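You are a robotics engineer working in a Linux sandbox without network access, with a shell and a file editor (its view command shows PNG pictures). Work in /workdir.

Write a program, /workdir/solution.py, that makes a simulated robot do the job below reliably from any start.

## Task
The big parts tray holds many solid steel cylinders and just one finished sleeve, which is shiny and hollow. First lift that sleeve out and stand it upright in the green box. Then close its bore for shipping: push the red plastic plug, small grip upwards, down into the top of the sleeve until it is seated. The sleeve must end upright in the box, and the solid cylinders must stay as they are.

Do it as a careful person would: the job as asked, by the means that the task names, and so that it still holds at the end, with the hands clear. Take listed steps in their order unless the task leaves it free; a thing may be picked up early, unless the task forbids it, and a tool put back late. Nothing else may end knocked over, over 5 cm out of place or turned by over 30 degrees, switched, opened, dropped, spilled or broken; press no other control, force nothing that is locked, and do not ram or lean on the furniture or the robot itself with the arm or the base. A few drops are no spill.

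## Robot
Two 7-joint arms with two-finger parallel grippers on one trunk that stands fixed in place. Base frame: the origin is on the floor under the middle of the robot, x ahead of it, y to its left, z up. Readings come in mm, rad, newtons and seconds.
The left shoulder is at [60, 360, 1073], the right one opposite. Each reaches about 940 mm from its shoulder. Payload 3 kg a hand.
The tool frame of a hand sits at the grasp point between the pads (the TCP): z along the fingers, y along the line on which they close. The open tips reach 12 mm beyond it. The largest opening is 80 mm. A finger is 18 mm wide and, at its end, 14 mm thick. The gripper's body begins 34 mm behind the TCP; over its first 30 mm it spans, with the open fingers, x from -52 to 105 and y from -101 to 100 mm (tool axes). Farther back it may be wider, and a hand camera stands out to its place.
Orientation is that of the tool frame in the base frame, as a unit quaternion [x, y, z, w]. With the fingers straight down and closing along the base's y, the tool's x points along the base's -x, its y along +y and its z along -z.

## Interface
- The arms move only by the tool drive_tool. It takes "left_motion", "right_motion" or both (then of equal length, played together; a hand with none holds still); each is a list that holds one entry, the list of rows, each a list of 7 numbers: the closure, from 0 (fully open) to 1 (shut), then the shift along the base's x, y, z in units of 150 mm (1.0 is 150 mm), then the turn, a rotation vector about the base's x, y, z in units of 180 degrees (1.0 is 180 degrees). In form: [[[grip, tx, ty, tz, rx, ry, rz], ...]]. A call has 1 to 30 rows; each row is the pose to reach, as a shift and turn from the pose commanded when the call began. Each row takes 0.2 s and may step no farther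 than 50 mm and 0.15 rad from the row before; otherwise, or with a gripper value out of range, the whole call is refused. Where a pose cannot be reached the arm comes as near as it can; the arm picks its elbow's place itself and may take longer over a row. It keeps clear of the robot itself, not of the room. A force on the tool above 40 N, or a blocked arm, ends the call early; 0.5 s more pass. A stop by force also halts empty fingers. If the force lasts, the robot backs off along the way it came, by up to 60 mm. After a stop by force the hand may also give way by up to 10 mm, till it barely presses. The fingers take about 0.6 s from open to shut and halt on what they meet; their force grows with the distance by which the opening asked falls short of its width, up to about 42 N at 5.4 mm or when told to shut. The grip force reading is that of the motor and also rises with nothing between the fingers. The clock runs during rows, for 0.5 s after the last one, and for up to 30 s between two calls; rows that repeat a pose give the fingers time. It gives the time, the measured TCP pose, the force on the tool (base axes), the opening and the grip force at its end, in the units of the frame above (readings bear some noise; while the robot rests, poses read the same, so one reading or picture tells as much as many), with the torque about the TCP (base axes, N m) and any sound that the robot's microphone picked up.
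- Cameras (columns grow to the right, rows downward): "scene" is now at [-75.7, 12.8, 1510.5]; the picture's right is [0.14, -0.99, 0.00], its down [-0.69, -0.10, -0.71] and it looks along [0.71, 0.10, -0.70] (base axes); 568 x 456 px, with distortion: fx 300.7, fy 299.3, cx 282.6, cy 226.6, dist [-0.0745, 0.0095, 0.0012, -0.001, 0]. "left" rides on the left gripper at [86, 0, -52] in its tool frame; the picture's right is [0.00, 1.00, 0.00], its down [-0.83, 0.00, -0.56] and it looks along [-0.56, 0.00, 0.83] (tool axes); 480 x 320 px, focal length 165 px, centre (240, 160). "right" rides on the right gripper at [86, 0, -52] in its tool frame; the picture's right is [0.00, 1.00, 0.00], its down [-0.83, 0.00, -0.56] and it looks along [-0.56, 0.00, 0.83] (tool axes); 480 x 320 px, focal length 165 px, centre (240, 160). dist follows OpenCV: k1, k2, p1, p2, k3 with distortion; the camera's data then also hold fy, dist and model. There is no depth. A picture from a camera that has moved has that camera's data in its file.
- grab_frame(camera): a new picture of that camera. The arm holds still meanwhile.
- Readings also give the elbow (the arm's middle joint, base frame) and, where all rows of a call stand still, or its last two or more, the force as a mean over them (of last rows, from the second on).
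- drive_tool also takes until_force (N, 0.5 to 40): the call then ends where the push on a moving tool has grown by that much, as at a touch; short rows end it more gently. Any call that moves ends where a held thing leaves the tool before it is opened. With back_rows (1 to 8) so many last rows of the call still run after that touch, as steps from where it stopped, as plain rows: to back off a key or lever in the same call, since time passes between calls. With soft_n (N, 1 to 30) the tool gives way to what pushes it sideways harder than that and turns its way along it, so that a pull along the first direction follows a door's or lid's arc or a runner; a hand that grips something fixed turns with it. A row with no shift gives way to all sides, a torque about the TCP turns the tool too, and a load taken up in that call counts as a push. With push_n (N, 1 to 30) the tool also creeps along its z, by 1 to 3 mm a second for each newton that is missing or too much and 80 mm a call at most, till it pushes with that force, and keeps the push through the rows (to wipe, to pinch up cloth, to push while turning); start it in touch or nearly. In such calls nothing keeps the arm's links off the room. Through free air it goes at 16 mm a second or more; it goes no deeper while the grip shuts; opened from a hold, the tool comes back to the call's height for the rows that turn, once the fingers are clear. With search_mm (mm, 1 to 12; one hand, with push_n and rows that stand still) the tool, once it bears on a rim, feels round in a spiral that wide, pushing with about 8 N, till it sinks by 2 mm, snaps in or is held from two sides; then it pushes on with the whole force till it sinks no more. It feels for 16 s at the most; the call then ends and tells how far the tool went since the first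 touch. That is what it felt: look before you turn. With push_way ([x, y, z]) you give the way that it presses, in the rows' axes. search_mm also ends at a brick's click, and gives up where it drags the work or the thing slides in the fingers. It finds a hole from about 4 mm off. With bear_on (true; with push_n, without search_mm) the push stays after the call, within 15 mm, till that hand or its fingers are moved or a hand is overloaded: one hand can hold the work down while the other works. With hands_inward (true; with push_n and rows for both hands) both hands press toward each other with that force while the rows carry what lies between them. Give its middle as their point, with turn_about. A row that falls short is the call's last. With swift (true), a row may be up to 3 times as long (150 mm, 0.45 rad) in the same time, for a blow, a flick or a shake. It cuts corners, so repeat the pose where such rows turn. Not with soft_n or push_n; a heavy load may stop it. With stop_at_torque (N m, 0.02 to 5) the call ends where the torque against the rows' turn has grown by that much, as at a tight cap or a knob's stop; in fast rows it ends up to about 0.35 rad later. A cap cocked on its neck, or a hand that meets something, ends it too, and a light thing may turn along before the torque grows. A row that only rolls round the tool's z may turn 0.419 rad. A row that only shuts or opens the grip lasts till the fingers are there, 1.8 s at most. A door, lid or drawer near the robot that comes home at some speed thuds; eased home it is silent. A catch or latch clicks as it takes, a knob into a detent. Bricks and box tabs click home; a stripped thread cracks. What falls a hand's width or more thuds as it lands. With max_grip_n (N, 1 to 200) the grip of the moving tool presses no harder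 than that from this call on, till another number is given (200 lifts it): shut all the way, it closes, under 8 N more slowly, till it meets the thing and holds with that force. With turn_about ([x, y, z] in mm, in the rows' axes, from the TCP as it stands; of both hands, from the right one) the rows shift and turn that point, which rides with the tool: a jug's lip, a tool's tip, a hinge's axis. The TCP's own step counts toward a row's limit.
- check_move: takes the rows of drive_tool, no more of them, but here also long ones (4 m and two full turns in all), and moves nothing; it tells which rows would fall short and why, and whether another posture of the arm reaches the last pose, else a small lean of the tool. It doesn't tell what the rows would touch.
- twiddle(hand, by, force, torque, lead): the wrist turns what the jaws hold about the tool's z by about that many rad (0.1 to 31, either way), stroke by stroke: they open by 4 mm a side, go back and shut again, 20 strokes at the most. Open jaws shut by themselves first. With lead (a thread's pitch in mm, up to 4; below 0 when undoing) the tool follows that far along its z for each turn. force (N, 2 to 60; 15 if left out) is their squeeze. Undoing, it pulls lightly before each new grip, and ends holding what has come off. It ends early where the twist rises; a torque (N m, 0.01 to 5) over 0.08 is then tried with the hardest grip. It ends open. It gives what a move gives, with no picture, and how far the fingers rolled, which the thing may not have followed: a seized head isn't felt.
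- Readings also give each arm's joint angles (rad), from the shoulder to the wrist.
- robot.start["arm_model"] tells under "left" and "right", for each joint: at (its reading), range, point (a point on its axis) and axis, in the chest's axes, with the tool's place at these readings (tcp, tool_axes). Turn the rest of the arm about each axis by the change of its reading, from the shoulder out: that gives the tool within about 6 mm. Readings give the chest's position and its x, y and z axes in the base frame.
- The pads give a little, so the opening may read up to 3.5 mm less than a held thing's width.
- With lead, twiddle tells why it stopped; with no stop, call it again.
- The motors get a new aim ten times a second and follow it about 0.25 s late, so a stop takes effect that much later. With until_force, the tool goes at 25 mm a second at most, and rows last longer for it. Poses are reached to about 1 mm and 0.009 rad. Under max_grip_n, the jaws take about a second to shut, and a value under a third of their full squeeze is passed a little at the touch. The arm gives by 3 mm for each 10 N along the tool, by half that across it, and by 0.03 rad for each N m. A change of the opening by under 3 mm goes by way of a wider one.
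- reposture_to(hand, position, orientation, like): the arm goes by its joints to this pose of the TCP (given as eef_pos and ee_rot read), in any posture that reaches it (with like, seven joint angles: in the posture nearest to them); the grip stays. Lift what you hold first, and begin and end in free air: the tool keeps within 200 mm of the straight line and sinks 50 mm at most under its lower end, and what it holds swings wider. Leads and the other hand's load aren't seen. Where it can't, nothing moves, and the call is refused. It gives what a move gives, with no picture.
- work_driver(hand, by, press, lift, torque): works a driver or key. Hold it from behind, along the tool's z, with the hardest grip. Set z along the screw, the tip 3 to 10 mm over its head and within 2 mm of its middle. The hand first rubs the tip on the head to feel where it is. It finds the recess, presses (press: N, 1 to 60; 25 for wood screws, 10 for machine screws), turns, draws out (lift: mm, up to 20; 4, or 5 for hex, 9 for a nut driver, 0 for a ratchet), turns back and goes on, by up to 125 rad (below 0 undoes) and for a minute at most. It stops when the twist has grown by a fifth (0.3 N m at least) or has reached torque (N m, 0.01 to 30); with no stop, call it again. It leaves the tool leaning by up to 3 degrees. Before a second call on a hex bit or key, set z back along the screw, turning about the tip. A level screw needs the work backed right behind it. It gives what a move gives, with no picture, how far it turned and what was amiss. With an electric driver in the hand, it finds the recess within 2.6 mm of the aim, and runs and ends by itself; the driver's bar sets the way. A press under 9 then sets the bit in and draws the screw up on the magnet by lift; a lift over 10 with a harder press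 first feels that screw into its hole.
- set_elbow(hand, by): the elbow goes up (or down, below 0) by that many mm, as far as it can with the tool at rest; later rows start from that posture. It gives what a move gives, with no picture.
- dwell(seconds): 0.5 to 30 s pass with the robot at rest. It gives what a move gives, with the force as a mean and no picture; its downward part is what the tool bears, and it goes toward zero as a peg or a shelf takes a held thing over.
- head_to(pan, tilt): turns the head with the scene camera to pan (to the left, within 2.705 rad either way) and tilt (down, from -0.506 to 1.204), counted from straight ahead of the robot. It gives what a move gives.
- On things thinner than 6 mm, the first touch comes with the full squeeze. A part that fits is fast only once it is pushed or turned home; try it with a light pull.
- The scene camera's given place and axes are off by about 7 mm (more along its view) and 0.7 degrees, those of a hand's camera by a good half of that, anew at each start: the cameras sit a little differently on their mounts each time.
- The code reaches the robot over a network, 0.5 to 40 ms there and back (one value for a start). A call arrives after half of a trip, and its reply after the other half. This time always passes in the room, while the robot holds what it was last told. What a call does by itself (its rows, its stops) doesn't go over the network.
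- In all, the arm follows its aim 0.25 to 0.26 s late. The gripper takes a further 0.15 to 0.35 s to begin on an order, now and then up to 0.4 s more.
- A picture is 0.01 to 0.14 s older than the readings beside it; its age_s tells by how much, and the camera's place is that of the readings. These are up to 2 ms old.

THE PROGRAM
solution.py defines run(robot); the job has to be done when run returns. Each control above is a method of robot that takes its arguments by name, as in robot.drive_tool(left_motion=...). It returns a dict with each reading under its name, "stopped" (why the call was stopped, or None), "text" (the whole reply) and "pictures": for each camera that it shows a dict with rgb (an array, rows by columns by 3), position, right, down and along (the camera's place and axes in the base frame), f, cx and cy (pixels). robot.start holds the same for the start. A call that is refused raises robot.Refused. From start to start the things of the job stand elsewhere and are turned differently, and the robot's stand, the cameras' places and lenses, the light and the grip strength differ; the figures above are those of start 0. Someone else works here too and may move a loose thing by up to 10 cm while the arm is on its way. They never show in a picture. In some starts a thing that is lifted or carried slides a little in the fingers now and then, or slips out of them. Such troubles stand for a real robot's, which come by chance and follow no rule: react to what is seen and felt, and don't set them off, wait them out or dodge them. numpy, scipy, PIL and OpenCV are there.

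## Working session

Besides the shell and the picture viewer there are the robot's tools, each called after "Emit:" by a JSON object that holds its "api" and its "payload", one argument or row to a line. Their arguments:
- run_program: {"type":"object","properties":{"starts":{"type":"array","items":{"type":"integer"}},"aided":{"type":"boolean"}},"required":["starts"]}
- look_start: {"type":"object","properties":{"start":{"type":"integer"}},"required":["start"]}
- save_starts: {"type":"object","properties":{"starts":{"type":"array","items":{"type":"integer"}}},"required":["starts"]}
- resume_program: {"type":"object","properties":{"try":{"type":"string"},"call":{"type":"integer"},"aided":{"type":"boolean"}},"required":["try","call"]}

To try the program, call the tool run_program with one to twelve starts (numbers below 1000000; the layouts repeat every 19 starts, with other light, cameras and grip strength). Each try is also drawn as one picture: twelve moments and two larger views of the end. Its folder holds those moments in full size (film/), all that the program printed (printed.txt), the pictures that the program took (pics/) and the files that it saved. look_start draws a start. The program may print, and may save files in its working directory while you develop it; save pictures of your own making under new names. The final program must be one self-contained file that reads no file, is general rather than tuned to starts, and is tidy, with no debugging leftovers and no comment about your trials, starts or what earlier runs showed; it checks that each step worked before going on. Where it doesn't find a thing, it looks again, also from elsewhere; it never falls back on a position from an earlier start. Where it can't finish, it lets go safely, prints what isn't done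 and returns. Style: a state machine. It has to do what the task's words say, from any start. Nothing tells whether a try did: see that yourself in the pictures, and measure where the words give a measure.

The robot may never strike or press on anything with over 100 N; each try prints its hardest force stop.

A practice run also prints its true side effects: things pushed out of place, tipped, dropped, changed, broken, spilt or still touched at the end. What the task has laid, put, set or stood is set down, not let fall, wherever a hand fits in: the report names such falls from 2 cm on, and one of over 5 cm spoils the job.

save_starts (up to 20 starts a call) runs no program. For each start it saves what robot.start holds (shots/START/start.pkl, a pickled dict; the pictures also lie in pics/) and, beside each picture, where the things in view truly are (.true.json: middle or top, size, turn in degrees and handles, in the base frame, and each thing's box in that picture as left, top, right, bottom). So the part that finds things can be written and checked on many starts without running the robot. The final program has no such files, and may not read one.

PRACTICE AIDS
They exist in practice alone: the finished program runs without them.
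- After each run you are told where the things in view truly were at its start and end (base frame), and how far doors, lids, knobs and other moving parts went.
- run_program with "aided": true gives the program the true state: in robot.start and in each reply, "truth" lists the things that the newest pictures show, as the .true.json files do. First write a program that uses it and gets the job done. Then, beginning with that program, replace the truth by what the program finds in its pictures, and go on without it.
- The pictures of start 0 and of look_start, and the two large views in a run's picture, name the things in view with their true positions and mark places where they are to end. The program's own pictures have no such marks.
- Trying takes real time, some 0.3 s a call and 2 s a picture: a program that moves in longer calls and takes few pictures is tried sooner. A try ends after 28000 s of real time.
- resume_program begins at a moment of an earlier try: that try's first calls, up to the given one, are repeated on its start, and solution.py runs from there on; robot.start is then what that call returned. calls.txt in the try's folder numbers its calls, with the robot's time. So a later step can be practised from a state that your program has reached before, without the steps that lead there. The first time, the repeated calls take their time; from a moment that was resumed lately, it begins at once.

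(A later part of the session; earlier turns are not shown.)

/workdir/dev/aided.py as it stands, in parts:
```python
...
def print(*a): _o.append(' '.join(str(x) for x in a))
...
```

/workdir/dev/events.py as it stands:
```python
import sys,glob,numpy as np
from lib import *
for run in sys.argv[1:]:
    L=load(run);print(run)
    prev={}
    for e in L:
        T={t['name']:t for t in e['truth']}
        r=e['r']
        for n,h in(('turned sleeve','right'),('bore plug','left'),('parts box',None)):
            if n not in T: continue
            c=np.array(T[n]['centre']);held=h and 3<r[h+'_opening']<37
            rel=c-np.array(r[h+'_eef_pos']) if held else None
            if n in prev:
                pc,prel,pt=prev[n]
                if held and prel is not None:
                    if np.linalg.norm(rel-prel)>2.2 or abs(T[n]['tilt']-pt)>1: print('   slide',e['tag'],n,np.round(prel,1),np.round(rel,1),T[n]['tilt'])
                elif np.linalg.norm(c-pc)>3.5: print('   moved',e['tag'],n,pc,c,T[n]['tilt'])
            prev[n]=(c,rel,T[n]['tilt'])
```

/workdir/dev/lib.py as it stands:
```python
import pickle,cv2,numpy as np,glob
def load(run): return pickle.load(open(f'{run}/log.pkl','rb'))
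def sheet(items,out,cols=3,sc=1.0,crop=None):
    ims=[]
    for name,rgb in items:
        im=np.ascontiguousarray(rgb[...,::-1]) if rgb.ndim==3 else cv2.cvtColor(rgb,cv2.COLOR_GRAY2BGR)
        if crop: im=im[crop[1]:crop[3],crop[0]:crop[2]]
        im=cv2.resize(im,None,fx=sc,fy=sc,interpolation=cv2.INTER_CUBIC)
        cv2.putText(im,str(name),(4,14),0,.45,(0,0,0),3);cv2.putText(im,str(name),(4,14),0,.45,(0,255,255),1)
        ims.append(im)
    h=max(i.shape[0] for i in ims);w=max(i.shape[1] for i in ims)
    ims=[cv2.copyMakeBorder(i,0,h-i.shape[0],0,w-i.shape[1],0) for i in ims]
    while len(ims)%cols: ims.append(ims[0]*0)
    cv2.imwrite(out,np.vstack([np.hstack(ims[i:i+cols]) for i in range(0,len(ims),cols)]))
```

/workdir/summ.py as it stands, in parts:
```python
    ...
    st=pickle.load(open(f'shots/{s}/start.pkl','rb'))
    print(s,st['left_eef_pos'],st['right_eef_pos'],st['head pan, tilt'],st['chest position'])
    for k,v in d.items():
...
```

```bash
cd /workdir/dev; python3 events.py ../runs/005_* | grep -B1 -E "slide|moved" | grep -v '^--'; sed -n 28,60p ../runs/005_start25/out.txt | tail -9 | cut -c1-260; echo; sed -n 11,18p ../runs/005_start32/out.txt | cut -c1-260; echo; sed -n 8,20p ../runs/005_start27/out.txt | cut -c1-260; echo;  tail -18 ../runs/005_start29/out.txt | cut -c1-200
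```

```text
../runs/005_start25
   moved i_look bore plug [671. 349. 853.] [665. 324. 749.] 72
../runs/005_start26
   moved s_pre turned sleeve [ 765. -348.  764.] [ 833. -376.  764.] 0
../runs/005_start27
   moved s_pre turned sleeve [ 745. -207.  764.] [ 727. -273.  764.] 0
../runs/005_start29
   slide i_touch bore plug [  0.5  -0.4 -14.7] [ -0.2  -0.3 -13.3] 6
   slide i_push bore plug [ -0.2  -0.3 -13.3] [  0.4   0.3 -13.3] 14
   moved i_open bore plug [379.  80. 813.] [387.  81. 808.] 49
../runs/005_start30
   moved s_pre turned sleeve [ 716. -435.  764.] [ 740. -496.  764.] 0
../runs/005_start32
   moved s_pre turned sleeve [ 685. -341.  764.] [ 750. -318.  764.] 0
   moved s_held turned sleeve [ 749. -317.  764.] [ 757. -275.  752.] 90
   moved s_held0 turned sleeve [ 759. -275.  752.] [ 765. -268.  752.] 91
   moved s_held0 turned sleeve [ 767. -268.  752.] [ 770. -287.  752.] 90
../runs/005_start34
   moved p_pre bore plug [493. 267. 753.] [547. 218. 753.] 0
 34.4 down       left [669. 349. 770.] err [-1.3 -2.  -0.5] 0.0 F [0.3, 0.4, -0.5] op 40.1 0.0 None {}
   pic p_down [('sleeve', [497.0, 43.0, 768.0], 0), ('e plug', [669.0, 349.0, 753.0], 0), ('ts box', [497.0, 43.0, 762.0], 0)]
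 36.5 close      left [669. 349. 770.] err [-1.5 -1.6 -0.4] 0.0 F [-0.1, 0.2, 0.4] op 10.7 37.1 None {}
   pic p_held0 [('sleeve', [497.0, 43.0, 768.0], 0), ('e plug', [669.0, 347.0, 753.0], 0), ('ts box', [497.0, 43.0, 762.0], 0)]
 39.1 lift       left [669. 349. 870.] err [ 0.3  0.4 -0.6] 0.0 F [0.8, 0.6, -0.4] op 10.7 37.1 None {}
   pic p_held [('sleeve', [497.0, 43.0, 768.0], 0), ('e plug', [671.0, 349.0, 853.0], 0), ('ts box', [497.0, 43.0, 762.0], 0)]
 41.3 carry      left [527.  43. 880.] err [ 67.6 149.2  -3.3] 0.11 F [0.2, -0.9, 0.2] op 0.0 28.3 stopped in row 9 (left hand): the held thing left the tool; the commanded pose is now the measured one {'heard': 'thud'}
   pic i_look [('sleeve', [497.0, 43.0, 768.0], 0), ('e plug', [665.0, 324.0, 749.0], 72), ('ts box', [497.0, 43.0, 762.0], 0)]
   pic lost [('sleeve', [497.0, 43.0, 768.0], 0), ('e plug', [665.0, 324.0, 749.0], 72), ('ts box', [497.0, 43.0, 762.0], 0)]

 10.9 pre        right [ 750. -318.  818.] err [-1.2 -0.3 -0.8] 0.16 F [-0.5, -0.4, -0.4] op 55.7 0.1 None {}
   pic s_pre [('sleeve', [750.0, -318.0, 764.0], 0), ('e plug', [526.0, 267.0, 753.0], 0)]
 12.4 down       right [ 750. -318.  779.] err [ 0.9  1.2 -0.1] 0.16 F [-0.1, -0.6, -0.6] op 55.7 0.1 None {}
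   pic s_down [('sleeve', [750.0, -318.0, 764.0], 0), ('e plug', [526.0, 267.0, 753.0], 0)]
 14.4 close      right [ 750. -318.  779.] err [0.6 1.  0.1] 0.16 F [0.5, -0.2, 0.4] op 34.1 37.9 None {}
   pic s_held0 [('sleeve', [749.0, -317.0, 764.0], 0), ('e plug', [526.0, 267.0, 753.0], 0)]
 16.9 lift       right [ 750. -318.  865.] err [ 0.2 -0.6 -1.2] 0.16 F [0.9, 0.8, 0.5] op 0.0 28.5 stopped in row 9 (right hand): the held thing left the tool; the commanded pose is now the measured one {}
   pic s_held [('sleeve', [757.0, -275.0, 752.0], 90), ('e plug', [526.0, 267.0, 753.0], 0)]

   pic s_pre [('sleeve', [727.0, -273.0, 764.0], 0), ('e plug', [636.0, 245.0, 753.0], 0)]
  9.5 look       right [ 767. -273.  873.] err [-0.3 -0.9  0.3] 0.0 F [0.8, -0.4, 0.1] op 56.2 0.0 None {}
   pic s_look [('sleeve', [727.0, -273.0, 764.0], 0), ('e plug', [636.0, 245.0, 753.0], 0)]
 11.0 pre        right [ 727. -273.  818.] err [-0.3 -1.8  1.5] 0.0 F [0.8, 0.2, 0.5] op 56.2 0.1 None {}
   pic s_pre [('sleeve', [727.0, -273.0, 764.0], 0), ('e plug', [636.0, 245.0, 753.0], 0)]
 12.6 down       right [ 727. -273.  779.] err [-0.3 -0.3  0.3] 0.0 F [0.2, -0.4, -0.3] op 56.2 0.0 None {}
   pic s_down [('sleeve', [727.0, -273.0, 764.0], 0), ('e plug', [636.0, 245.0, 753.0], 0)]
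 14.7 close      right [ 727. -273.  779.] err [-0.2 -0.4  0. ] 0.0 F [0.4, 0.7, -0.4] op 34.3 24.3 None {}
   pic s_held0 [('sleeve', [727.0, -273.0, 764.0], 0), ('e plug', [636.0, 245.0, 753.0], 0)]
 17.0 lift       right [ 727. -273.  865.] err [-1.   0.6  0.1] 0.11 F [0.0, -0.1, 0.3] op 0.1 18.8 stopped in row 9 (right hand): the held thing left the tool; the commanded pose is now the measured one {}
   pic s_held [('sleeve', [728.0, -275.0, 764.0], 0), ('e plug', [636.0, 245.0, 753.0], 0)]
 18.5            right [ 726.  -272.4  865.1] err [ 0.   0.  -0.1] 0.0 F [1.1, 0.5, 0.2] op 79.7 0.0 None {}
 19.6 look       right [ 768. -275.  873.] err [-0.5  0.1 -0.5] 0.0 F [0.1, -0.8, 0.6] op 79.7 0.1 None {}

   pic p_held0 [('sleeve', [379.0, 81.0, 768.0], 0), ('e plug', [538.0, 245.0, 753.0], 0), ('ts box', [380.0, 81.0, 762.0], 0)]
 39.3 lift       left [538. 246. 870.] err [-0.1 -0.9 -3.2] 0.0 F [0.3, 0.1, 0.3] op 28.7 40.0 None {}
   pic p_held [('sleeve', [379.0, 81.0, 768.0], 0), ('e plug', [538.0, 245.0, 852.0], 0), ('ts box', [380.0, 81.0, 762.0], 0)]
 42.3 carry      left [409.  81. 880.] err [ 0.6  0.1 -2.2] 0.11 F [-0.9, -0.3, -0.3] op 28.7 39.7 None {}
   pic i_look [('sleeve', [379.0, 81.0, 768.0], 0), ('e plug', [410.0, 81.0, 864.0], 0), ('ts box', [380.0, 81.0, 762.0], 0)]
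 44.3 pre        left [379.  81. 842.] err [ 1.2 -0.9 -2.3] 0.11 F [0.2, 0.9, 0.3] op 28.7 40.0 None {}
   pic i_pre [('sleeve', [379.0, 81.0, 768.0], 0), ('e plug', [381.0, 80.0, 825.0], 0), ('ts box', [380.0, 81.0, 762.0], 0)]
 45.5 align      left [377.  82. 842.] err [ 1.5 -0.6 -2.3] 0.11 F [-0.3, 0.1, 0.6] op 28.7 40.2 None {}
   pic i_aligned [('sleeve', [379.0, 81.0, 768.0], 0), ('e plug', [379.0, 81.0, 825.0], 0), ('ts box', [380.0, 81.0, 762.0], 0)]
 47.7 touch      left [377.  82. 807.] err [ 0.2 -1.7 21.3] 0.0 F [0.8, 0.4, 1.3] op 28.7 40.4 stopped in row 8 (left hand): the force on the tool changed by as much as was asked; the commanded pose n
   pic i_touch [('sleeve', [379.0, 81.0, 768.0], 0), ('e plug', [377.0, 80.0, 815.0], 6), ('ts box', [380.0, 81.0, 762.0], 0)]
 49.7 push12     left [377.2  80.3 828.3] err [ 1.4 -0.6 -2. ] 0.32 F [0.5, 0.7, 9.6] op 28.7 39.5 None {}
   pic i_push [('sleeve', [378.0, 80.0, 768.0], 2), ('e plug', [379.0, 80.0, 813.0], 14), ('ts box', [380.0, 81.0, 762.0], 0)]
 52.5 open       left [378.6  79.7 826.3] err [0.2 0.4 0.5] 0.0 F [-0.7, 0.2, 0.1] op 40.2 0.2 None {}
   pic i_open [('sleeve', [379.0, 81.0, 768.0], 0), ('e plug', [387.0, 81.0, 808.0], 49), ('ts box', [380.0, 81.0, 762.0], 0)]
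 53.9 up         left [378.6  79.7 871.3] err [-2.5  0.8 -4.7] 0.0 F [0.1, 0.6, -0.9] op 40.2 0.1 None {}
   pic i_after [('sleeve', [379.0, 81.0, 768.0], 0), ('e plug', [387.0, 81.0, 808.0], 49), ('ts box', [380.0, 81.0, 762.0], 0)]
 55.3 up         left [346.1  80.5 966.6] err [0.2 0.4 0.8] 0.11 F [-0.5, 0.4, 0.9] op 80.0 0.1 None {}
```

```bash
cd /workdir/dev; cat > pads.py <<'E'
from lib import *
import sys
def blobs(rgb):
    g=cv2.GaussianBlur(rgb.astype(np.float32).mean(2),(0,0),0.8)
    return g
if __name__=='__main__':
    it=[]
    for s in range(12):
        st=pickle.load(open(f'../shots/{s}/start.pkl','rb'))
        for h in('left','right'):
            it.append((f'{s}{h[0]} {st["pictures"][h]["f"]}',st['pictures'][h]['rgb']))
    sheet(it,'../pics/a.png',3,2.0,(115,195,365,275))
E
python3 pads.py
```

```text
(no output)
```

View /workdir/pics/a.png

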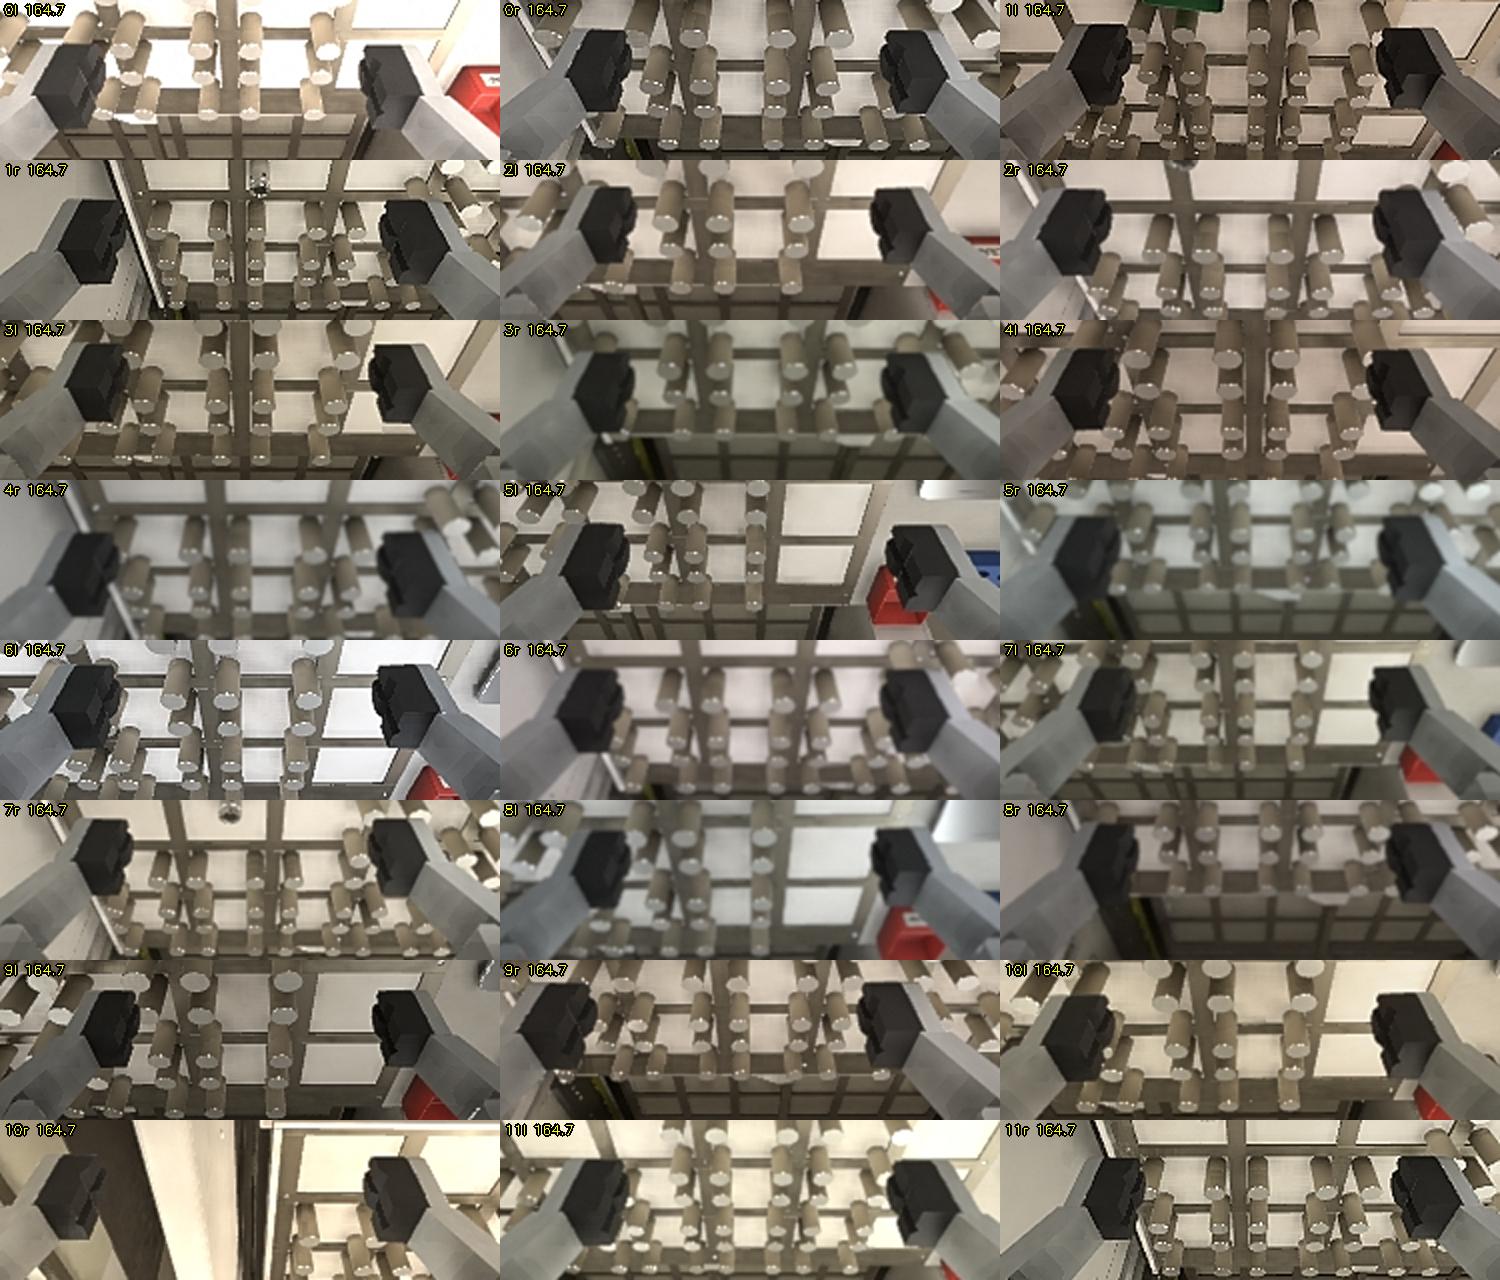

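```bash
cd /workdir/dev; cat > pads2.py <<'E'
from lib import *
starts=[pickle.load(open(f'../shots/{s}/start.pkl','rb')) for s in range(19)]+[load(r)[0]['r'] for r in sorted(glob.glob('../runs/005*'))]
C=[];acc=[]
for st in starts:
  for h in('left','right'):
    g=st['pictures'][h]['rgb'].astype(np.float32).mean(2);cc=[];pp=[]
    for sg in(-1,1):
        x0=int(240+sg*78);gb=cv2.blur(g,(15,21));w=gb[218:246,x0-14:x0+15]
        j,i=np.unravel_index(w.argmin(),w.shape);cx,cy=x0-14+i,218+j
        d=w.min();m=(cv2.GaussianBlur(g,(0,0),.7)<d*1.35+12).astype(np.uint8);m=cv2.morphologyEx(m,cv2.MORPH_OPEN,np.ones((5,5),np.uint8))
        n,l,s,c=cv2.connectedComponentsWithStats(m);k=l[cy,cx]
        if 800<s[k,4]<1300:
            cc.append(c[k]);M=np.float32([[1/8,0,c[k][0]-30],[0,1/8,c[k][1]-30]])
            p=cv2.warpAffine(np.log(g/d+.05),M,(481,481),flags=cv2.INTER_CUBIC|cv2.WARP_INVERSE_MAP);pp.append(p if sg>0 else p[:,::-1])
    if len(cc)==2: C.append(np.r_[cc[0],cc[1]]);acc+=pp
C=np.array(C);print(len(C),C.mean(0),C.std(0),(C[:,2]-C[:,0]).std(),(C[:,3]-C[:,1]).std())
A=np.exp(np.median(acc,0));im=np.clip(A*60,0,255).astype(np.uint8)
cs,_=cv2.findContours((A<1.95).astype(np.uint8),cv2.RETR_EXTERNAL,cv2.CHAIN_APPROX_NONE);c=max(cs,key=len)
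P=cv2.approxPolyDP(c,6,True);print(np.round(P[:,0]/8-30,1).tolist())
im=cv2.cvtColor(im,cv2.COLOR_GRAY2BGR);cv2.polylines(im,[P],True,(0,0,255));cv2.imwrite('../pics/a.png',im)
E
python3 pads2.py
```

```text
37 [159.46193257 232.84474819 319.011145   231.79834035] [5.38635417 4.06640521 5.02463039 4.03775694] 5.785049308698561 1.6010135068397109
[[4.5, -20.2], [-11.9, -19.8], [-13.2, -17.6], [-13.4, -13.1], [-15.8, -10.1], [-14.9, 2.2], [-10.5, 6.8], [-11.2, 11.9], [-7.5, 21.8], [6.9, 21.9], [18.0, 4.8], [17.8, 2.2], [6.5, -19.0]]
```

View /workdir/pics/a.png

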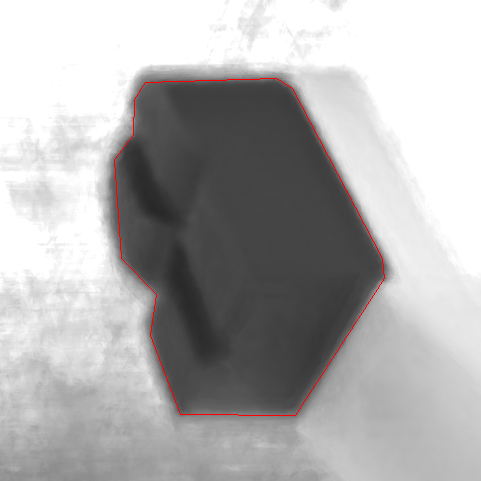

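```bash
cd /workdir/dev; cat > vis.py <<'E'
import cv2
import numpy as np
from scipy.optimize import least_squares
from scipy.spatial.transform import Rotation

UP = np.array([0.0, 0.0, 1.0])
BENCH_Z = 735.0
PAD_PIXEL = np.array([79.8, 72.3])
PAD_DEPTH = 85.0
PAD_OUTLINE = np.array([[5.8, -20.2], [-12.8, -20.2], [-15.8, -10.1], [-14.9, 2.2], [-10.5, 6.8],
                        [-11.2, 11.9], [-7.5, 21.8], [6.9, 21.8], [18.3, 3.6]])


def unit(v):
    return np.asarray(v, float) / np.linalg.norm(v)


def heading(angle):
    return np.array([np.cos(angle), np.sin(angle), 0.0])


def peak(score):
    """Column and row of the highest value, to a fraction of a pixel."""
    row, col = np.unravel_index(np.argmax(score[1:-1, 1:-1]), np.subtract(score.shape, 2))
    place = []
    for index, (a, b, c) in ((col, score[row + 1, col:col + 3]), (row, score[row:row + 3, col + 1])):
        place.append(index + 1 + np.clip((c - a) / (2 * max(2 * b - a - c, 1e-9)), -0.5, 0.5))
    return np.array(place)


def mount_error(picture):
    """Shift and roll of a hand camera on its mount, from where it sees the wide open pads."""
    grey = picture["rgb"].astype(np.float32).mean(axis=2)
    centre = np.array([picture["cx"], picture["cy"]])
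    seen, quality = [], []
    for side in (-1, 1):
        shape = np.zeros((61 * 8, 61 * 8), np.float32)
        cv2.fillPoly(shape, [np.int32((PAD_OUTLINE * [side, 1] + 30.5) * 8)], 1)
        shape = cv2.resize(shape, (61, 61), interpolation=cv2.INTER_AREA)
        kernel = cv2.GaussianBlur(shape, (0, 0), 2.5) - cv2.GaussianBlur(shape, (0, 0), 0.7)
        corner = np.int32(centre + PAD_PIXEL * [side, 1]) - 52
        patch = grey[corner[1]:corner[1] + 105, corner[0]:corner[0] + 105]
        black = cv2.blur(patch, (15, 21))[35:70, 35:70].min() + 5
        light = np.clip((patch + 5) / black - 1.1, 0, 1)
        score = cv2.matchTemplate(light, kernel, cv2.TM_CCORR) / kernel[kernel > 0].sum()
        seen.append((corner + 30 + peak(score) - centre) / picture["f"])
        quality.append(score.max())
    span, middle = seen[1] - seen[0], (seen[0] + seen[1]) / 2
    nominal = PAD_PIXEL / picture["f"]
    turn = Rotation.from_rotvec([0, 0, -np.arctan2(span[1], span[0])])
    depth = PAD_DEPTH * 2 * nominal[0] / np.linalg.norm(span)
    shift = PAD_DEPTH * np.array([0, nominal[1], 1]) - turn.apply(depth * np.append(middle, 1))
    return min(quality), shift, turn


class View:
    """One picture, white balanced and free of distortion, with its camera's geometry."""

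    def __init__(self, picture, mount=None):
        self.axes = np.array([picture["right"], picture["down"], picture["along"]], float)
        self.origin = np.array(picture["position"], float)
        if mount:
            self.origin += mount[1] @ self.axes
            self.axes = mount[2].as_matrix().T @ self.axes
        self.focal = np.array([picture["f"], picture.get("fy", picture["f"])])
        self.centre = np.array([picture["cx"], picture["cy"]])
        rgb = picture["rgb"].astype(np.float32)
        if "dist" in picture:
            matrix = np.diag([*self.focal, 1.0])
            matrix[:2, 2] = self.centre
            rgb = cv2.undistort(rgb, matrix, np.array(picture["dist"], float))
        high, low = rgb.max(axis=2), rgb.min(axis=2)
        pale = rgb[(high < 1.35 * low) & (low > 50) & (high < 250)]
        if len(pale) > 500:
            rgb = rgb / np.median(pale / pale.mean(axis=1, keepdims=True), axis=0)
        self.rgb = rgb
        self.grey = rgb.mean(axis=2)

    def project(self, points):
        local = (np.asarray(points) - self.origin) @ self.axes.T
        return self.centre + self.focal * local[..., :2] / np.maximum(local[..., 2:], 1.0)

    def on_level(self, pixel, z):
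        ray = np.append((pixel - self.centre) / self.focal, 1.0) @ self.axes
        return self.origin + ray * (z - self.origin[2]) / min(ray[2], -1e-6)

    def scale(self, point):
        """Pixels to the millimetre at that point."""
        return self.focal[0] / max((point - self.origin) @ self.axes[2], 1.0)

    def sample(self, image, points):
        """The image's values at points of the room; not a number outside the picture."""
        pixels = self.project(points).astype(np.float32)
        return cv2.remap(image, pixels[..., 0], pixels[..., 1], cv2.INTER_LINEAR, borderValue=np.nan)


def circle(centre, axis, radius, count=24):
    u = unit(np.cross(axis, [0.3, 0.8, 0.52]))
    angles = np.linspace(0, 2 * np.pi, count, endpoint=False)[:, None]
    return centre + radius * (np.cos(angles) * u + np.sin(angles) * np.cross(axis, u))


def outline_gap(view, parts, pixels):
    """How far pixels lie outside the outline of a body made of convex parts."""
    gaps = []
    for part in parts:
        hull = view.project(part)
        hull = hull[cv2.convexHull(hull.astype(np.float32), returnPoints=False)[:, 0]]
        edges = np.roll(hull, -1, axis=0) - hull
        normals = edges[:, ::-1] * [1, -1] / (np.linalg.norm(edges, axis=1, keepdims=True) + 1e-9)
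        gaps.append((pixels @ normals.T - (hull * normals).sum(axis=1)).max(axis=1))
    return np.min(gaps, axis=0)


def patches(view, colour):
    """Area, middle and outline pixels of each red or green patch, largest first."""
    r, g, b = np.moveaxis(cv2.GaussianBlur(view.rgb, (0, 0), 0.5), 2, 0)
    if colour == "red":
        strength, mask = r - b, (r > 1.6 * g + 8) & (r > 1.6 * b + 8)
    else:
        strength, mask = g - r, (g > 1.25 * r + 4) & (g > 1.1 * b + 2)
    count, labels, stats, middles = cv2.connectedComponentsWithStats(mask.astype(np.uint8))
    found = []
    for k in 1 + np.argsort(-stats[1:, 4])[:10]:
        if stats[k, 4] < 12:
            break
        own = (labels == k).astype(np.uint8)
        corner = np.maximum(stats[k, :2] - 5, 0)
        window = np.s_[corner[1]:corner[1] + stats[k, 3] + 10, corner[0]:corner[0] + stats[k, 2] + 10]
        near = cv2.dilate(own[window], np.ones((5, 5)))
        full = cv2.dilate(strength[window] * own[window], np.ones((7, 7)))
        level = cv2.resize(near * strength[window] / np.maximum(full, 15), None, fx=3, fy=3)
        contours = cv2.findContours((level > 0.45).astype(np.uint8), cv2.RETR_EXTERNAL, cv2.CHAIN_APPROX_NONE)[0]
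        if not contours:
            continue
        outline = (max(contours, key=len)[:, 0] - 1) / 3 + corner
        outline = outline[::1 + len(outline) // 200]
        inside = np.all((outline > 2) & (outline < np.array(own.shape[::-1]) - 3), axis=1)
        found.append((stats[k, 4], middles[k], outline[inside]))
    return found
E
cat > t1.py <<'E'
from lib import *
from vis import *
runs=sorted(glob.glob('../runs/00[345]*'))
for r in runs:
    L=load(r)
    for h in('left','right'):
        out=[]
        for e in L:
            if h in e['pictures'] and e['r'][h+'_opening']>79.5:
                q,s,t=mount_error(e['pictures'][h]);out.append([q,*s,np.degrees(t.as_rotvec()[2])])
        out=np.array(out);print(r[-7:],h[0],np.round(out[:,0],2),np.round(out.mean(0)[1:],2),np.round(np.ptp(out,axis=0)[1:],2))
E
python3 t1.py
```

```text
_start0 l [0.63 0.72] [ 5.36 -2.7  -0.37 -0.15] [0.12 0.2  0.17 0.11]
_start0 r [0.81 0.82 0.8 ] [-1.59  0.61 -2.26 -0.24] [0.04 0.08 0.07 0.03]
_start1 l [0.69 0.64] [-1.46  1.51 -4.04 -0.73] [0.23 0.37 0.38 0.38]
_start1 r [0.81 0.75 0.87] [-0.74 -1.39 -0.28 -0.15] [0.06 0.01 0.07 0.04]
start11 l [0.77] [-2.24 -0.9   1.3  -0.25] [0. 0. 0. 0.]
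start11 r [0.67 0.68 0.68] [-5.19 -1.62 -3.09  0.06] [0.01 0.03 0.04 0.01]
start12 l [0.49 0.47] [-3.54 -2.04 -5.43 -0.93] [0.98 0.28 1.42 1.17]
start12 r [0.51 0.51 0.44] [-1.4   1.32  7.51  0.24] [0.2  0.5  0.57 0.19]
start14 l [0.52 0.46 0.47] [-3.77 -2.86 -5.02 -1.18] [0.81 0.89 1.16 1.38]
start14 r [0.56 0.58 0.57] [ 1.33 -3.09 -5.8  -0.38] [0.48 0.14 0.18 0.56]
start17 l [0.66 0.63] [-0.71  1.22 -2.51 -0.78] [0.07 0.07 0.01 0.02]
start17 r [0.51 0.57 0.51] [ 2.86 -1.53  6.26  0.51] [0.5  0.58 0.66 0.33]
_start3 l [0.54 0.55 0.53] [-0.52  1.27 -5.52 -1.16] [0.36 0.17 0.07 0.37]
_start3 r [0.59 0.54 0.54] [-2.55 -0.42 -3.98 -0.37] [0.13 0.28 0.15 0.22]
_start5 l [0.64 0.68 0.7 ] [-2.15 -2.18  1.11 -0.31] [0.02 0.01 0.08 0.03]
_start5 r [0.73 0.77 0.73] [ 0.53 -0.16  0.27 -0.05] [0.07 0.09 0.11 0.09]
_start9 l [0.45 0.5 ] [-3.63 -2.08 -9.74 -1.57] [0.06 0.05 0.53 0.02]
_start9 r [0.72 0.74 0.66] [6.97 4.01 2.55 0.24] [0.18 0.09 0.14 0.14]
start21 l [0.64 0.54] [-0.65  1.9   3.37  0.  ] [0.2  0.13 0.24 0.23]
start21 r [0.84 0.85 0.77] [ 2.3  -1.21  1.52  0.14] [0.05 0.02 0.   0.04]
start23 l [0.51 0.56] [ 0.51 -3.65  9.25  0.2 ] [1.82 0.3  1.47 1.57]
start23 r [0.69 0.61 0.71] [ 3.11 -3.93  2.86  0.01] [0.1  0.23 0.05 0.11]
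start25 l [0.7  0.64] [ 0.3  -0.51  2.87 -0.09] [0.07 0.04 0.09 0.03]
start25 r [0.83 0.86 0.8 ] [ 0.37 -0.39  1.66  0.23] [0.03 0.04 0.14 0.02]
start26 l [0.41 0.4 ] [-1.24  2.92 -9.07 -2.21] [0.02 0.08 0.11 0.11]
start26 r [0.58 0.55 0.57] [-1.3  -1.1  -6.07 -0.32] [0.3  0.02 0.21 0.34]
start27 l [0.71 0.72] [-1.52  0.   -3.52 -0.18] [0.03 0.   0.01 0.  ]
start27 r [0.8  0.8  0.7  0.72] [ 3.25  4.88  0.56 -0.16] [0.08 0.17 0.23 0.05]
start29 l [0.71 0.73] [-1.02 -2.17  0.31  0.16] [0.05 0.01 0.1  0.09]
start29 r [0.64 0.67 0.68] [ 1.25  2.06 -2.84  0.39] [0.07 0.07 0.08 0.09]
start30 l [0.47 0.63] [-6.13 -1.89  2.26 -0.02] [0.07 0.01 0.01 0.04]
start30 r [0.53 0.58 0.56] [ 2.19 -0.22  8.17  1.06] [0.04 0.32 0.08 0.11]
start32 l [0.35] [-2.35  0.52 -9.1  -2.17] [0. 0. 0. 0.]
start32 r [0.53 0.52 0.51 0.57] [-3.07  0.31  5.88  0.33] [0.82 0.32 1.14 0.46]
start34 l [0.56 0.56 0.57] [-0.46 -1.68 -2.93 -1.03] [0.22 0.01 0.35 0.23]
start34 r [0.63 0.73 0.7 ] [-3.75  3.15 -0.28  0.04] [0.09 0.21 0.12 0.03]
start35 l [0.76 0.78] [ 3.3  -0.24  1.62  0.07] [0.04 0.03 0.03 0.08]
start35 r [0.69 0.71 0.71] [ 0.86 -2.88 -2.51 -0.05] [0.15 0.01 0.15 0.08]
start37 l [0.51 0.5 ] [ 1.22  3.22 -7.83 -1.96] [0.05 0.02 0.03 0.02]
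start37 r [0.46 0.45 0.4 ] [-0.42  1.67  8.    0.76] [1.69 0.42 2.24 0.88]
start38 l [0.72 0.64] [ 1.15 -0.75  2.23 -0.3 ] [0.1  0.11 0.14 0.05]
start38 r [0.82 0.83 0.83] [ 0.34 -0.63 -1.65 -0.3 ] [0.05 0.02 0.13 0.02]
```

```bash
cd /workdir/dev; python3 - <<'E'
s=open('vis.py').read()
a=s.index('PAD_PIXEL =');b=s.index('def unit')
s=s[:a]+"PAD = np.array([[x, y, z] for x in (-9.0, 9.0) for y in (0.0, 8.6) for z in (-5.6, 9.3)])\n\n\n"+s[b:]
a=s.index('def mount_error');b=s.index('class View')
s=s[:a]+'''def measure_mount(view, hand_pos, hand_rot, opening):
    """Shift and roll of a hand camera on its mount, from the outline of the two black pads."""
    pads = [(hand_pos + hand_rot.apply((PAD + [0, opening / 2, 0]) * [1, side, 1]) - view.origin) @ view.axes.T
            for side in (-1, 1)]
    grey = cv2.GaussianBlur(view.grey, (0, 0), 0.6) + 5
    steps = np.linspace(0.1, 0.9, 7)[:, None, None]
    probes = []
    for pad in pads:
        flat = pad[:, :2] / pad[:, 2:]
        col, row = np.int32(view.centre + view.focal * flat.mean(axis=0))
        black = cv2.blur(grey, (13, 19))[row - 16:row + 17, col - 18:col + 19].min()
        corners = pad[cv2.convexHull(flat.astype(np.float32), returnPoints=False)[:, 0]]
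        ends = np.roll(corners, -1, axis=0)
        edges = ends[:, :2] / ends[:, 2:] - corners[:, :2] / corners[:, 2:]
        normals = edges[:, ::-1] * [1, -1] / np.linalg.norm(edges, axis=1, keepdims=True)
        probes.append((np.clip(grey / black - 1.1, 0, 1), corners + steps * (ends - corners), normals))

    def contrast(error, reach):
        total = 0.0
        for light, points, normals in probes:
            local = (points - error[:3]) @ Rotation.from_rotvec([0, 0, error[3] / 50]).as_matrix()
            pixels = view.centre + view.focal * local[..., :2] / local[..., 2:]
            for sign in (1, -1):
                probe = pixels + sign * reach * normals
                total += sign * map_coordinates(light, [probe[..., 1], probe[..., 0]], order=1).mean()
        return total / 2

    error = max((np.array([x, y, z, 0.0]) for x in range(-8, 9, 2) for y in range(-8, 9, 2) for z in (-6, 0, 6)),
                key=lambda e: contrast(e, 4.0))
    for reach in (3.0, 1.3):
        error = minimize(lambda e: -contrast(e, reach), error, method="Nelder-Mead",
                         options={"initial_simplex": error + np.eye(5, 4), "xatol": 0.02, "fatol": 1e-4}).x
    return contrast(error, 3.0), error


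'''+s[b:]
s=s.replace('''        if mount:
            self.origin += mount[1] @ self.axes
            self.axes = mount[2].as_matrix().T @ self.axes
''','''        if mount is not None:
            self.origin += mount[:3] @ self.axes
            self.axes = Rotation.from_rotvec([0, 0, mount[3] / 50]).as_matrix().T @ self.axes
''')
s=s.replace("from scipy.optimize import least_squares","from scipy.ndimage import map_coordinates\nfrom scipy.optimize import least_squares, minimize")
open('vis.py','w').write(s)
E
cat >> lib.py <<'E'
from scipy.spatial.transform import Rotation
def hand(e,h): r=e['r'];return np.array(r[h+'_eef_pos']),Rotation.from_quat(r[h+'_ee_rot']),r[h+'_opening']
def tru(e,n):
    for t in e['truth']:
        if t['name']==n: return t
E
cat > t1.py <<'E'
from lib import *
from vis import *
runs=sorted(glob.glob('../runs/00[345]*'));M={};sp=[]
for r in runs:
    L=load(r)
    for h in('left','right'):
        out=[]
        for e in L:
            if h in e['pictures'] and e['tag'] in('start','survey','s_look','p_look','p_pre'):
                q,s=measure_mount(View(e['pictures'][h]),*hand(e,h));out.append([q,*s])
        out=np.array(out);M[r,h]=np.median(out,0)[1:];sp.append(out[:,1:]-M[r,h])
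        if np.ptp(out,axis=0)[1:].max()>.8 or out[:,0].min()<.6: print(r[-7:],h[0],np.round(out[:,0],2),np.round(M[r,h],2),np.round(np.ptp(out,axis=0)[1:],2))
A=np.array(list(M.values()));print(A.mean(0),A.std(0),np.vstack(sp).std(0))
pickle.dump(M,open('mounts.pkl','wb'))
E
time python3 t1.py
cat > t2.py <<'E'
from lib import *
from vis import *
M=pickle.load(open('mounts.pkl','rb'))
obs=[]
for r in sorted(glob.glob('../runs/00[345]*')):
    for e in load(r):
        if e['tag'] in('p_pre',):
            v=View(e['pictures']['left'],M[r,'left']);t=tru(e,'bore plug');f=np.array(t['centre'])-[0,0,18]
            px=v.project(f+[0,0,18]);P=patches(v,'red');p=min(P,key=lambda p:np.linalg.norm(p[1]-px))
            if np.linalg.norm(px-[240,180])<30: obs.append((v,f,p[2][::2]))
def parts(f,q):
    return [np.vstack([circle(f+UP*z,UP,r) for z,r in pr]) for pr in([(0,q[0]),(18,q[1])],[(18,q[2]),(q[3],q[2])],[(20,q[4]),(36,q[4])])]
def res(x):
    return np.concatenate([outline_gap(v,parts(f+[*x[5+2*i:7+2*i],0],x),p) for i,(v,f,p) in enumerate(obs)])
x=least_squares(res,np.r_[10,10.7,15,21,5.5,np.zeros(2*len(obs))],loss='soft_l1',diff_step=None,max_nfev=15)
print(x.x[:5],np.std(x.fun));E=x.x[5:].reshape(-1,2);print(E.mean(0),E.std(0),np.abs(E).max(0))
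E
time python3 t2.py
```

```text
_start0 l [0.73 0.83 0.91] [ 5.96 -2.2  -1.04 -0.17] [0.6  1.07 0.92 0.44]
start12 l [0.77 0.77 0.63] [-2.7  -1.55 -5.47  0.08] [0.66 2.13 0.73 0.87]
start14 l [0.9  0.84 0.81 0.75 0.63] [-2.97 -3.07 -5.64  0.03] [1.34 0.71 0.85 1.45]
start14 r [0.89 0.89 0.77] [ 1.72 -3.32 -5.78 -0.17] [1.89 1.6  0.89 1.69]
start23 l [0.75 0.74 0.87] [-0.49 -4.56  9.58 -0.47] [0.51 1.26 0.65 0.37]
start26 l [0.8  0.77 0.75] [  1.57   4.02 -10.69   0.07] [1.99 0.81 0.82 2.57]
start29 r [0.83 0.92 0.88] [ 1.42  1.93 -3.06  0.4 ] [0.44 0.01 0.82 0.09]
start32 r [0.84 0.88 0.88 0.88 0.87 0.83] [-3.18  0.06  5.71  0.18] [0.52 1.09 0.72 0.35]
start34 l [0.76 0.75 0.84 0.81 0.89] [ 0.37 -0.98 -3.69  0.14] [0.53 0.89 0.52 0.75]
[-0.0669678  -0.21515366 -0.85988497 -0.00594932] [2.76218196 2.28555139 5.16960672 0.28358693] [0.30272932 0.30262972 0.21773704 0.31105637]
[ 7.96217067  9.30787519 14.68280608 21.39253608  5.84603071] 0.4733456379745971
[ 0.29160067 -0.16657081] [0.56543669 0.25448308] [1.72205498 0.58995108]
real	0m9.381s
user	0m9.402s
sys	0m0.132s

real	0m6.060s
user	0m7.269s
sys	0m0.164s
```

```bash
cd /workdir/dev; cat > t3.py <<'E'
from lib import *
from vis import *
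M=pickle.load(open('mounts.pkl','rb'))
it=[]
runs=sorted(glob.glob('../runs/00[345]*'))
for tag in('start','survey','s_look','s_pre','i_look'):
  for r in runs[::2]+runs[3:4]:
    h='left' if tag[0]=='i' else 'right'
    es=[e for e in load(r) if e['tag']==tag]
    if not es: it.append(('',np.zeros((120,120,3),np.uint8)));continue
    e=es[0] if tag in('start','survey') else es[-1] if '32' not in r else es[0]
    v=View(e['pictures'][h],M[r,h]);c=np.array(tru(e,'turned sleeve')['centre'])+[0,0,29]
    a=np.arange(-30,30,.5);X,Y=np.meshgrid(a,a,indexing='ij');P=np.stack([X,Y,0*X],-1)+c
    im=np.nan_to_num(v.sample(v.rgb,P)).clip(0,255).astype(np.uint8)
    for rad in(11,17):
        for k in range(12): im[int(round(60+2*rad*np.cos(k*np.pi/6))),int(round(60+2*rad*np.sin(k*np.pi/6)))]=(255,0,0)
    it.append((r[-2:],im))
sheet(it,'../pics/a.png',12,1.15)
E
python3 t3.py
```

```text
(no output)
```

View /workdir/pics/a.png

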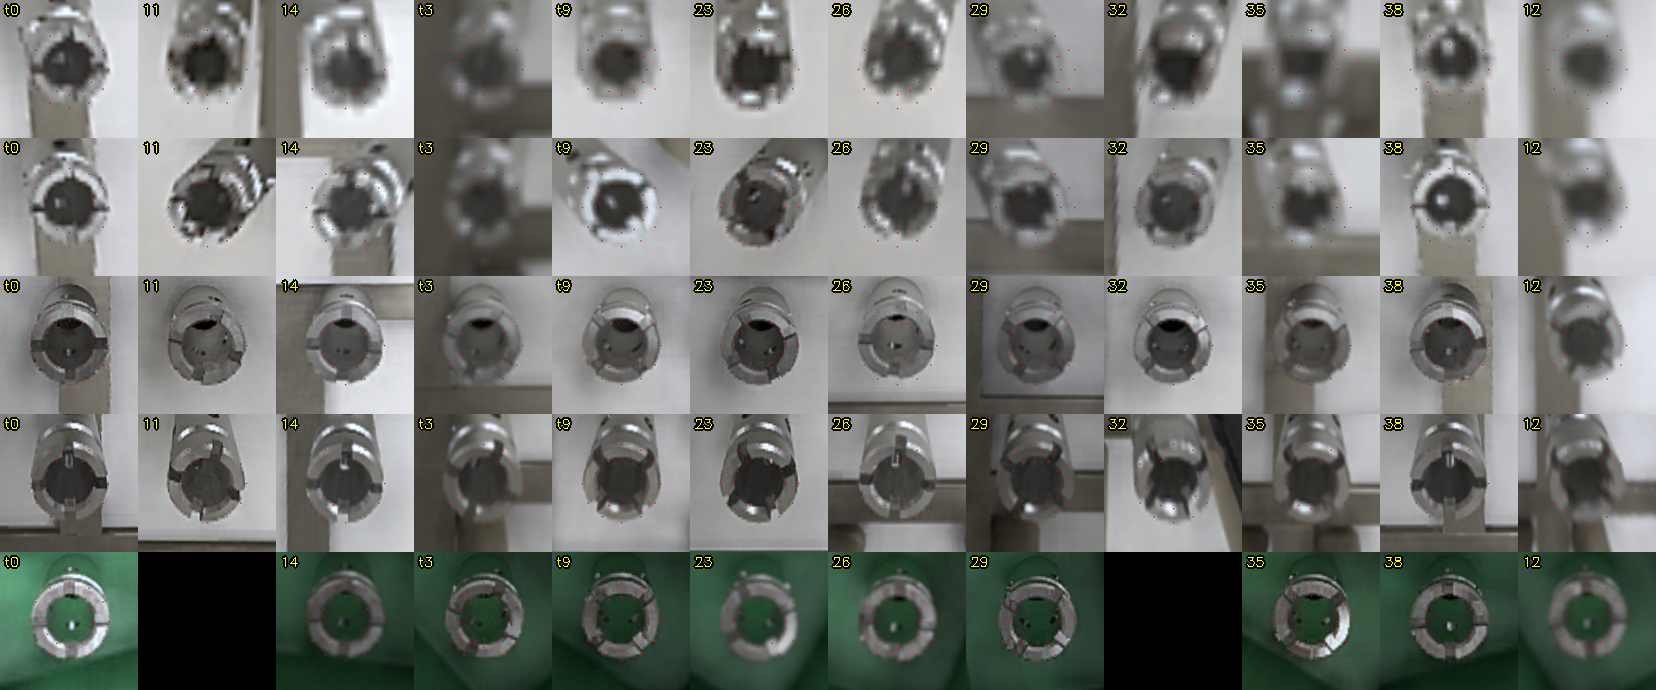

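```bash
cd /workdir/dev; cat > t4.py <<'E'
from lib import *
from vis import *
M=pickle.load(open('mounts.pkl','rb'))
runs=sorted(glob.glob('../runs/00[345]*'))
def handmask(v,pos,rot,op):
    m=np.zeros(v.grey.shape,np.uint8)
    for s in(-1,1):
        pts=np.array([[x,s*(op/2+y),z] for x in(-11,11) for y,z in((-1,12),(15,12),(-1,-8),(8,-36),(36,-36))])
        cv2.fillConvexPoly(m,cv2.convexHull(np.int32(v.project(pos+rot.apply(pts)))),1)
    m[292:]=1
    return m
def smap(v,m,c,half,z,res=1.5):
    a=np.arange(-half,half,res);X,Y=np.meshgrid(a,a,indexing='ij');P=np.stack([X+c[0],Y+c[1],0*X+z],-1)
    L=np.log(v.grey+10);L[m>0]=np.nan
    O=v.sample(L,P);O=cv2.GaussianBlur(O,(0,0),1.5/res)
    W=v.sample((v.rgb[...,0]-v.rgb[...,2])/(v.grey+10),P);W=cv2.GaussianBlur(W,(0,0),5/res)
    def at(r,t): return cv2.warpAffine(O,np.float32([[1,0,r*np.sin(t)/res],[0,1,r*np.cos(t)/res]]),O.shape[::-1],flags=cv2.INTER_LINEAR|cv2.WARP_INVERSE_MAP,borderValue=np.nan)
    T=np.arange(16)*np.pi/8
    D=np.array([(at(14,t)+at(16.5,t))/2-at(7.5,t) for t in T])
    D2=(D+np.roll(D,1,0))/2
    S=np.sort(D2,0)[:8].mean(0);S[np.isnan(D).any(0)]=np.nan
    return P,np.nan_to_num(S,nan=-1),W,O
if __name__=='__main__':
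  it=[]
  for tag in('start','survey','s_look','s_pre'):
    R=[]
    for r in runs:
        e=[e for e in load(r) if e['tag']==tag][0]
        v=View(e['pictures']['right'],M[r,'right']);c=np.array(tru(e,'turned sleeve')['centre'])+[0,0,29]
        P,S,W,O=smap(v,handmask(v,*hand(e,'right')),(800,-200) if tag[1]!='_' else c,400 if tag[1]!='_' else 150,795)
        S=S-4*np.nan_to_num(np.clip(W-.04,0,1))
        S[P[...,0]<600]=-1
        d=np.linalg.norm((P-c)[...,:2],axis=-1);St=np.where(d<8,S,-2);Sf=np.where(d>15,S,-2)
        i=np.unravel_index(St.argmax(),S.shape);j=np.unravel_index(Sf.argmax(),S.shape)
        R.append([St[i],Sf[j],W[i],W[j],*(P[i]-c)[:2],*P[j][:2]])
    R=np.array(R);np.set_printoptions(linewidth=200,suppress=True,precision=2);print(tag);print(R.T[:4]);print(R[:,4:6].mean(0),R[:,4:6].std(0));print(R.T[6:].round())
E
time python3 t4.py
```

```text
start
[[ 0.73 -0.06  0.64  0.55  0.59  0.57  0.34  0.31  0.6   0.54  0.66  0.31  0.55  0.69  0.44  0.6   0.76  0.51  0.36  0.44  0.55]
 [ 0.23  0.17  0.42  0.13  0.26  0.19  0.15  0.14  0.16  0.11  0.06  0.11  0.25  0.19  0.12  0.23  0.16  0.16  0.15  0.17  0.09]
 [ 0.03  0.12  0.11  0.04  0.03  0.04  0.04  0.02  0.08  0.04  0.08  0.09  0.04  0.04  0.03  0.05  0.04  0.01  0.05  0.06  0.02]
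 [  nan -0.19  0.05  0.04  0.04 -0.01  0.04  0.03  0.04  0.05  0.04  0.04 -0.18  0.03  0.05  0.05  0.03  0.05  0.04 -0.17  0.04]]
[-2.43 -0.29] [3.05 2.5 ]
[[ 630.  624. 1178.  676.  648.  631.  622.  662.  607.  606.  700.  664.  612.  732.  817.  702.  601.  666.  643.  610.  636.]
 [  78.  -64. -306.  -87. -207.   28. -506. -538. -543. -564. -194. -105.   98. -214. -564. -440. -532. -554. -532.  142. -246.]]
survey
[[ 0.79  0.47  0.57  0.56  0.56  0.58  0.4   0.42  0.91  0.56  0.53  0.42  0.49  0.72  0.56  0.74  0.59  0.46  0.52  0.44  0.81]
 [ 0.16  0.25  0.42  0.18  0.2   0.24  0.25  0.19  0.15  0.17  0.4   0.18  0.16  0.22  0.12  0.16  0.16  0.21  0.38  0.15  0.16]
 [ 0.03  0.06  0.08  0.03  0.01  0.05  0.04  0.01  0.04  0.03  0.05  0.06  0.02  0.04  0.02  0.01  0.02  0.01  0.05  0.06  0.  ]
 [  nan -0.16  0.05  0.02  0.06 -0.03   nan  0.01  0.04  0.04   nan  0.04  0.03  0.04  0.04  0.01  0.02  0.04   nan -0.03   nan]]
[-2.14 -0.07] [2.53 1.94]
[[ 632.  649. 1170.  670.  662.  634.  730.  634.  620.  619.  642.  678.  666.  634.  619.  636.  622.  631.  685.  613.  769.]
 [  36.  -56. -117. -105. -380.   18.  120. -105. -540. -543.   40. -106. -142.  -64. -544. -106. -540. -104.   80.  -15.  148.]]
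s_look
[[ 0.4   0.43  0.61  0.56  0.41  0.54  0.29  0.5   0.45  0.47  0.52  0.49  0.36  0.41  0.23  0.5   0.63  0.43  0.23  0.34  0.51]
 [ 0.11  0.09  0.17  0.37  0.11  0.13  0.07  0.1   0.1   0.11  0.11  0.12  0.16  0.16  0.08  0.14  0.15  0.11  0.12  0.12  0.14]
 [ 0.05  0.04  0.04  0.03  0.02  0.04  0.04  0.03  0.05  0.04  0.05  0.05  0.02  0.02  0.03  0.02  0.01  0.02  0.06  0.07  0.03]
 [ 0.04  0.04  0.04   nan  0.05  0.03  0.03  0.02  0.     nan  0.02   nan -0.     nan  0.03  0.01  0.    0.03  0.04  0.02  0.04]]
[0.   0.43] [1.46 1.05]
[[ 724.  764.  698.  738.  672.  837.  737.  791.  674.  600.  656.  698.  747.  703.  742.  698.  670.  778.  785.  777.  724.]
 [-136. -424. -435.  -86. -402. -206. -328. -127. -107. -494. -366. -485. -350.  -76. -118. -434. -346. -145. -128. -358. -134.]]
s_pre
[[ 0.49  0.5  -1.    0.51  0.47  0.61  0.36  0.39  0.55  0.6   0.69  0.52 -1.    0.27  0.4  -1.    0.27  0.4   0.52  0.46  0.54]
 [ 0.18  0.11  0.13  0.2   0.1   0.23  0.03  0.37  0.18  0.07  0.1   0.12  0.1   0.19  0.1   0.15  0.19  0.11  0.14  0.07  0.22]
 [ 0.03  0.04  0.04  0.05  0.02  0.05  0.05  0.01  0.06  0.04  0.05  0.05  0.02  0.03  0.03  0.02  0.03  0.02  0.05  0.06  0.02]
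 [ 0.05   nan   nan   nan   nan   nan   nan   nan   nan  0.05  0.06  0.04  0.05   nan  0.     nan  0.03  0.04   nan   nan  0.05]]
[-1.79 -0.14] [3.13 2.61]
[[ 652.  779.  637.  814.  620.  822.  686.  779.  654.  610.  634.  704.  713.  792.  675.  665.  681.  750.  700.  729.  652.]
 [-236. -286. -504. -330. -504. -144. -239.  -92.  -35. -375. -366. -366. -338. -369. -129. -502. -334. -168. -134. -422. -236.]]
real	0m7.813s
user	0m8.390s
sys	0m0.948s
```

```bash
cd /workdir/dev; python3 -c "
from lib import *
L=load('../runs/005_start32');L2=load('../runs/005_start25');L3=load('../runs/004_start11')
it=[(e['tag'],e['pictures']['right']['rgb']) for e in L[7:10]]+[(e['tag'],e['pictures'][e['cam']]['rgb']) for e in L2[-2:-1]]+[(e['tag'],e['pictures'][e['cam']]['rgb']) for e in L3[-4:-3]+L3[1:2]]
sheet(it,'../pics/a.png',2,1.4,(0,0,568,320))
"
```

```text
(no output)
```

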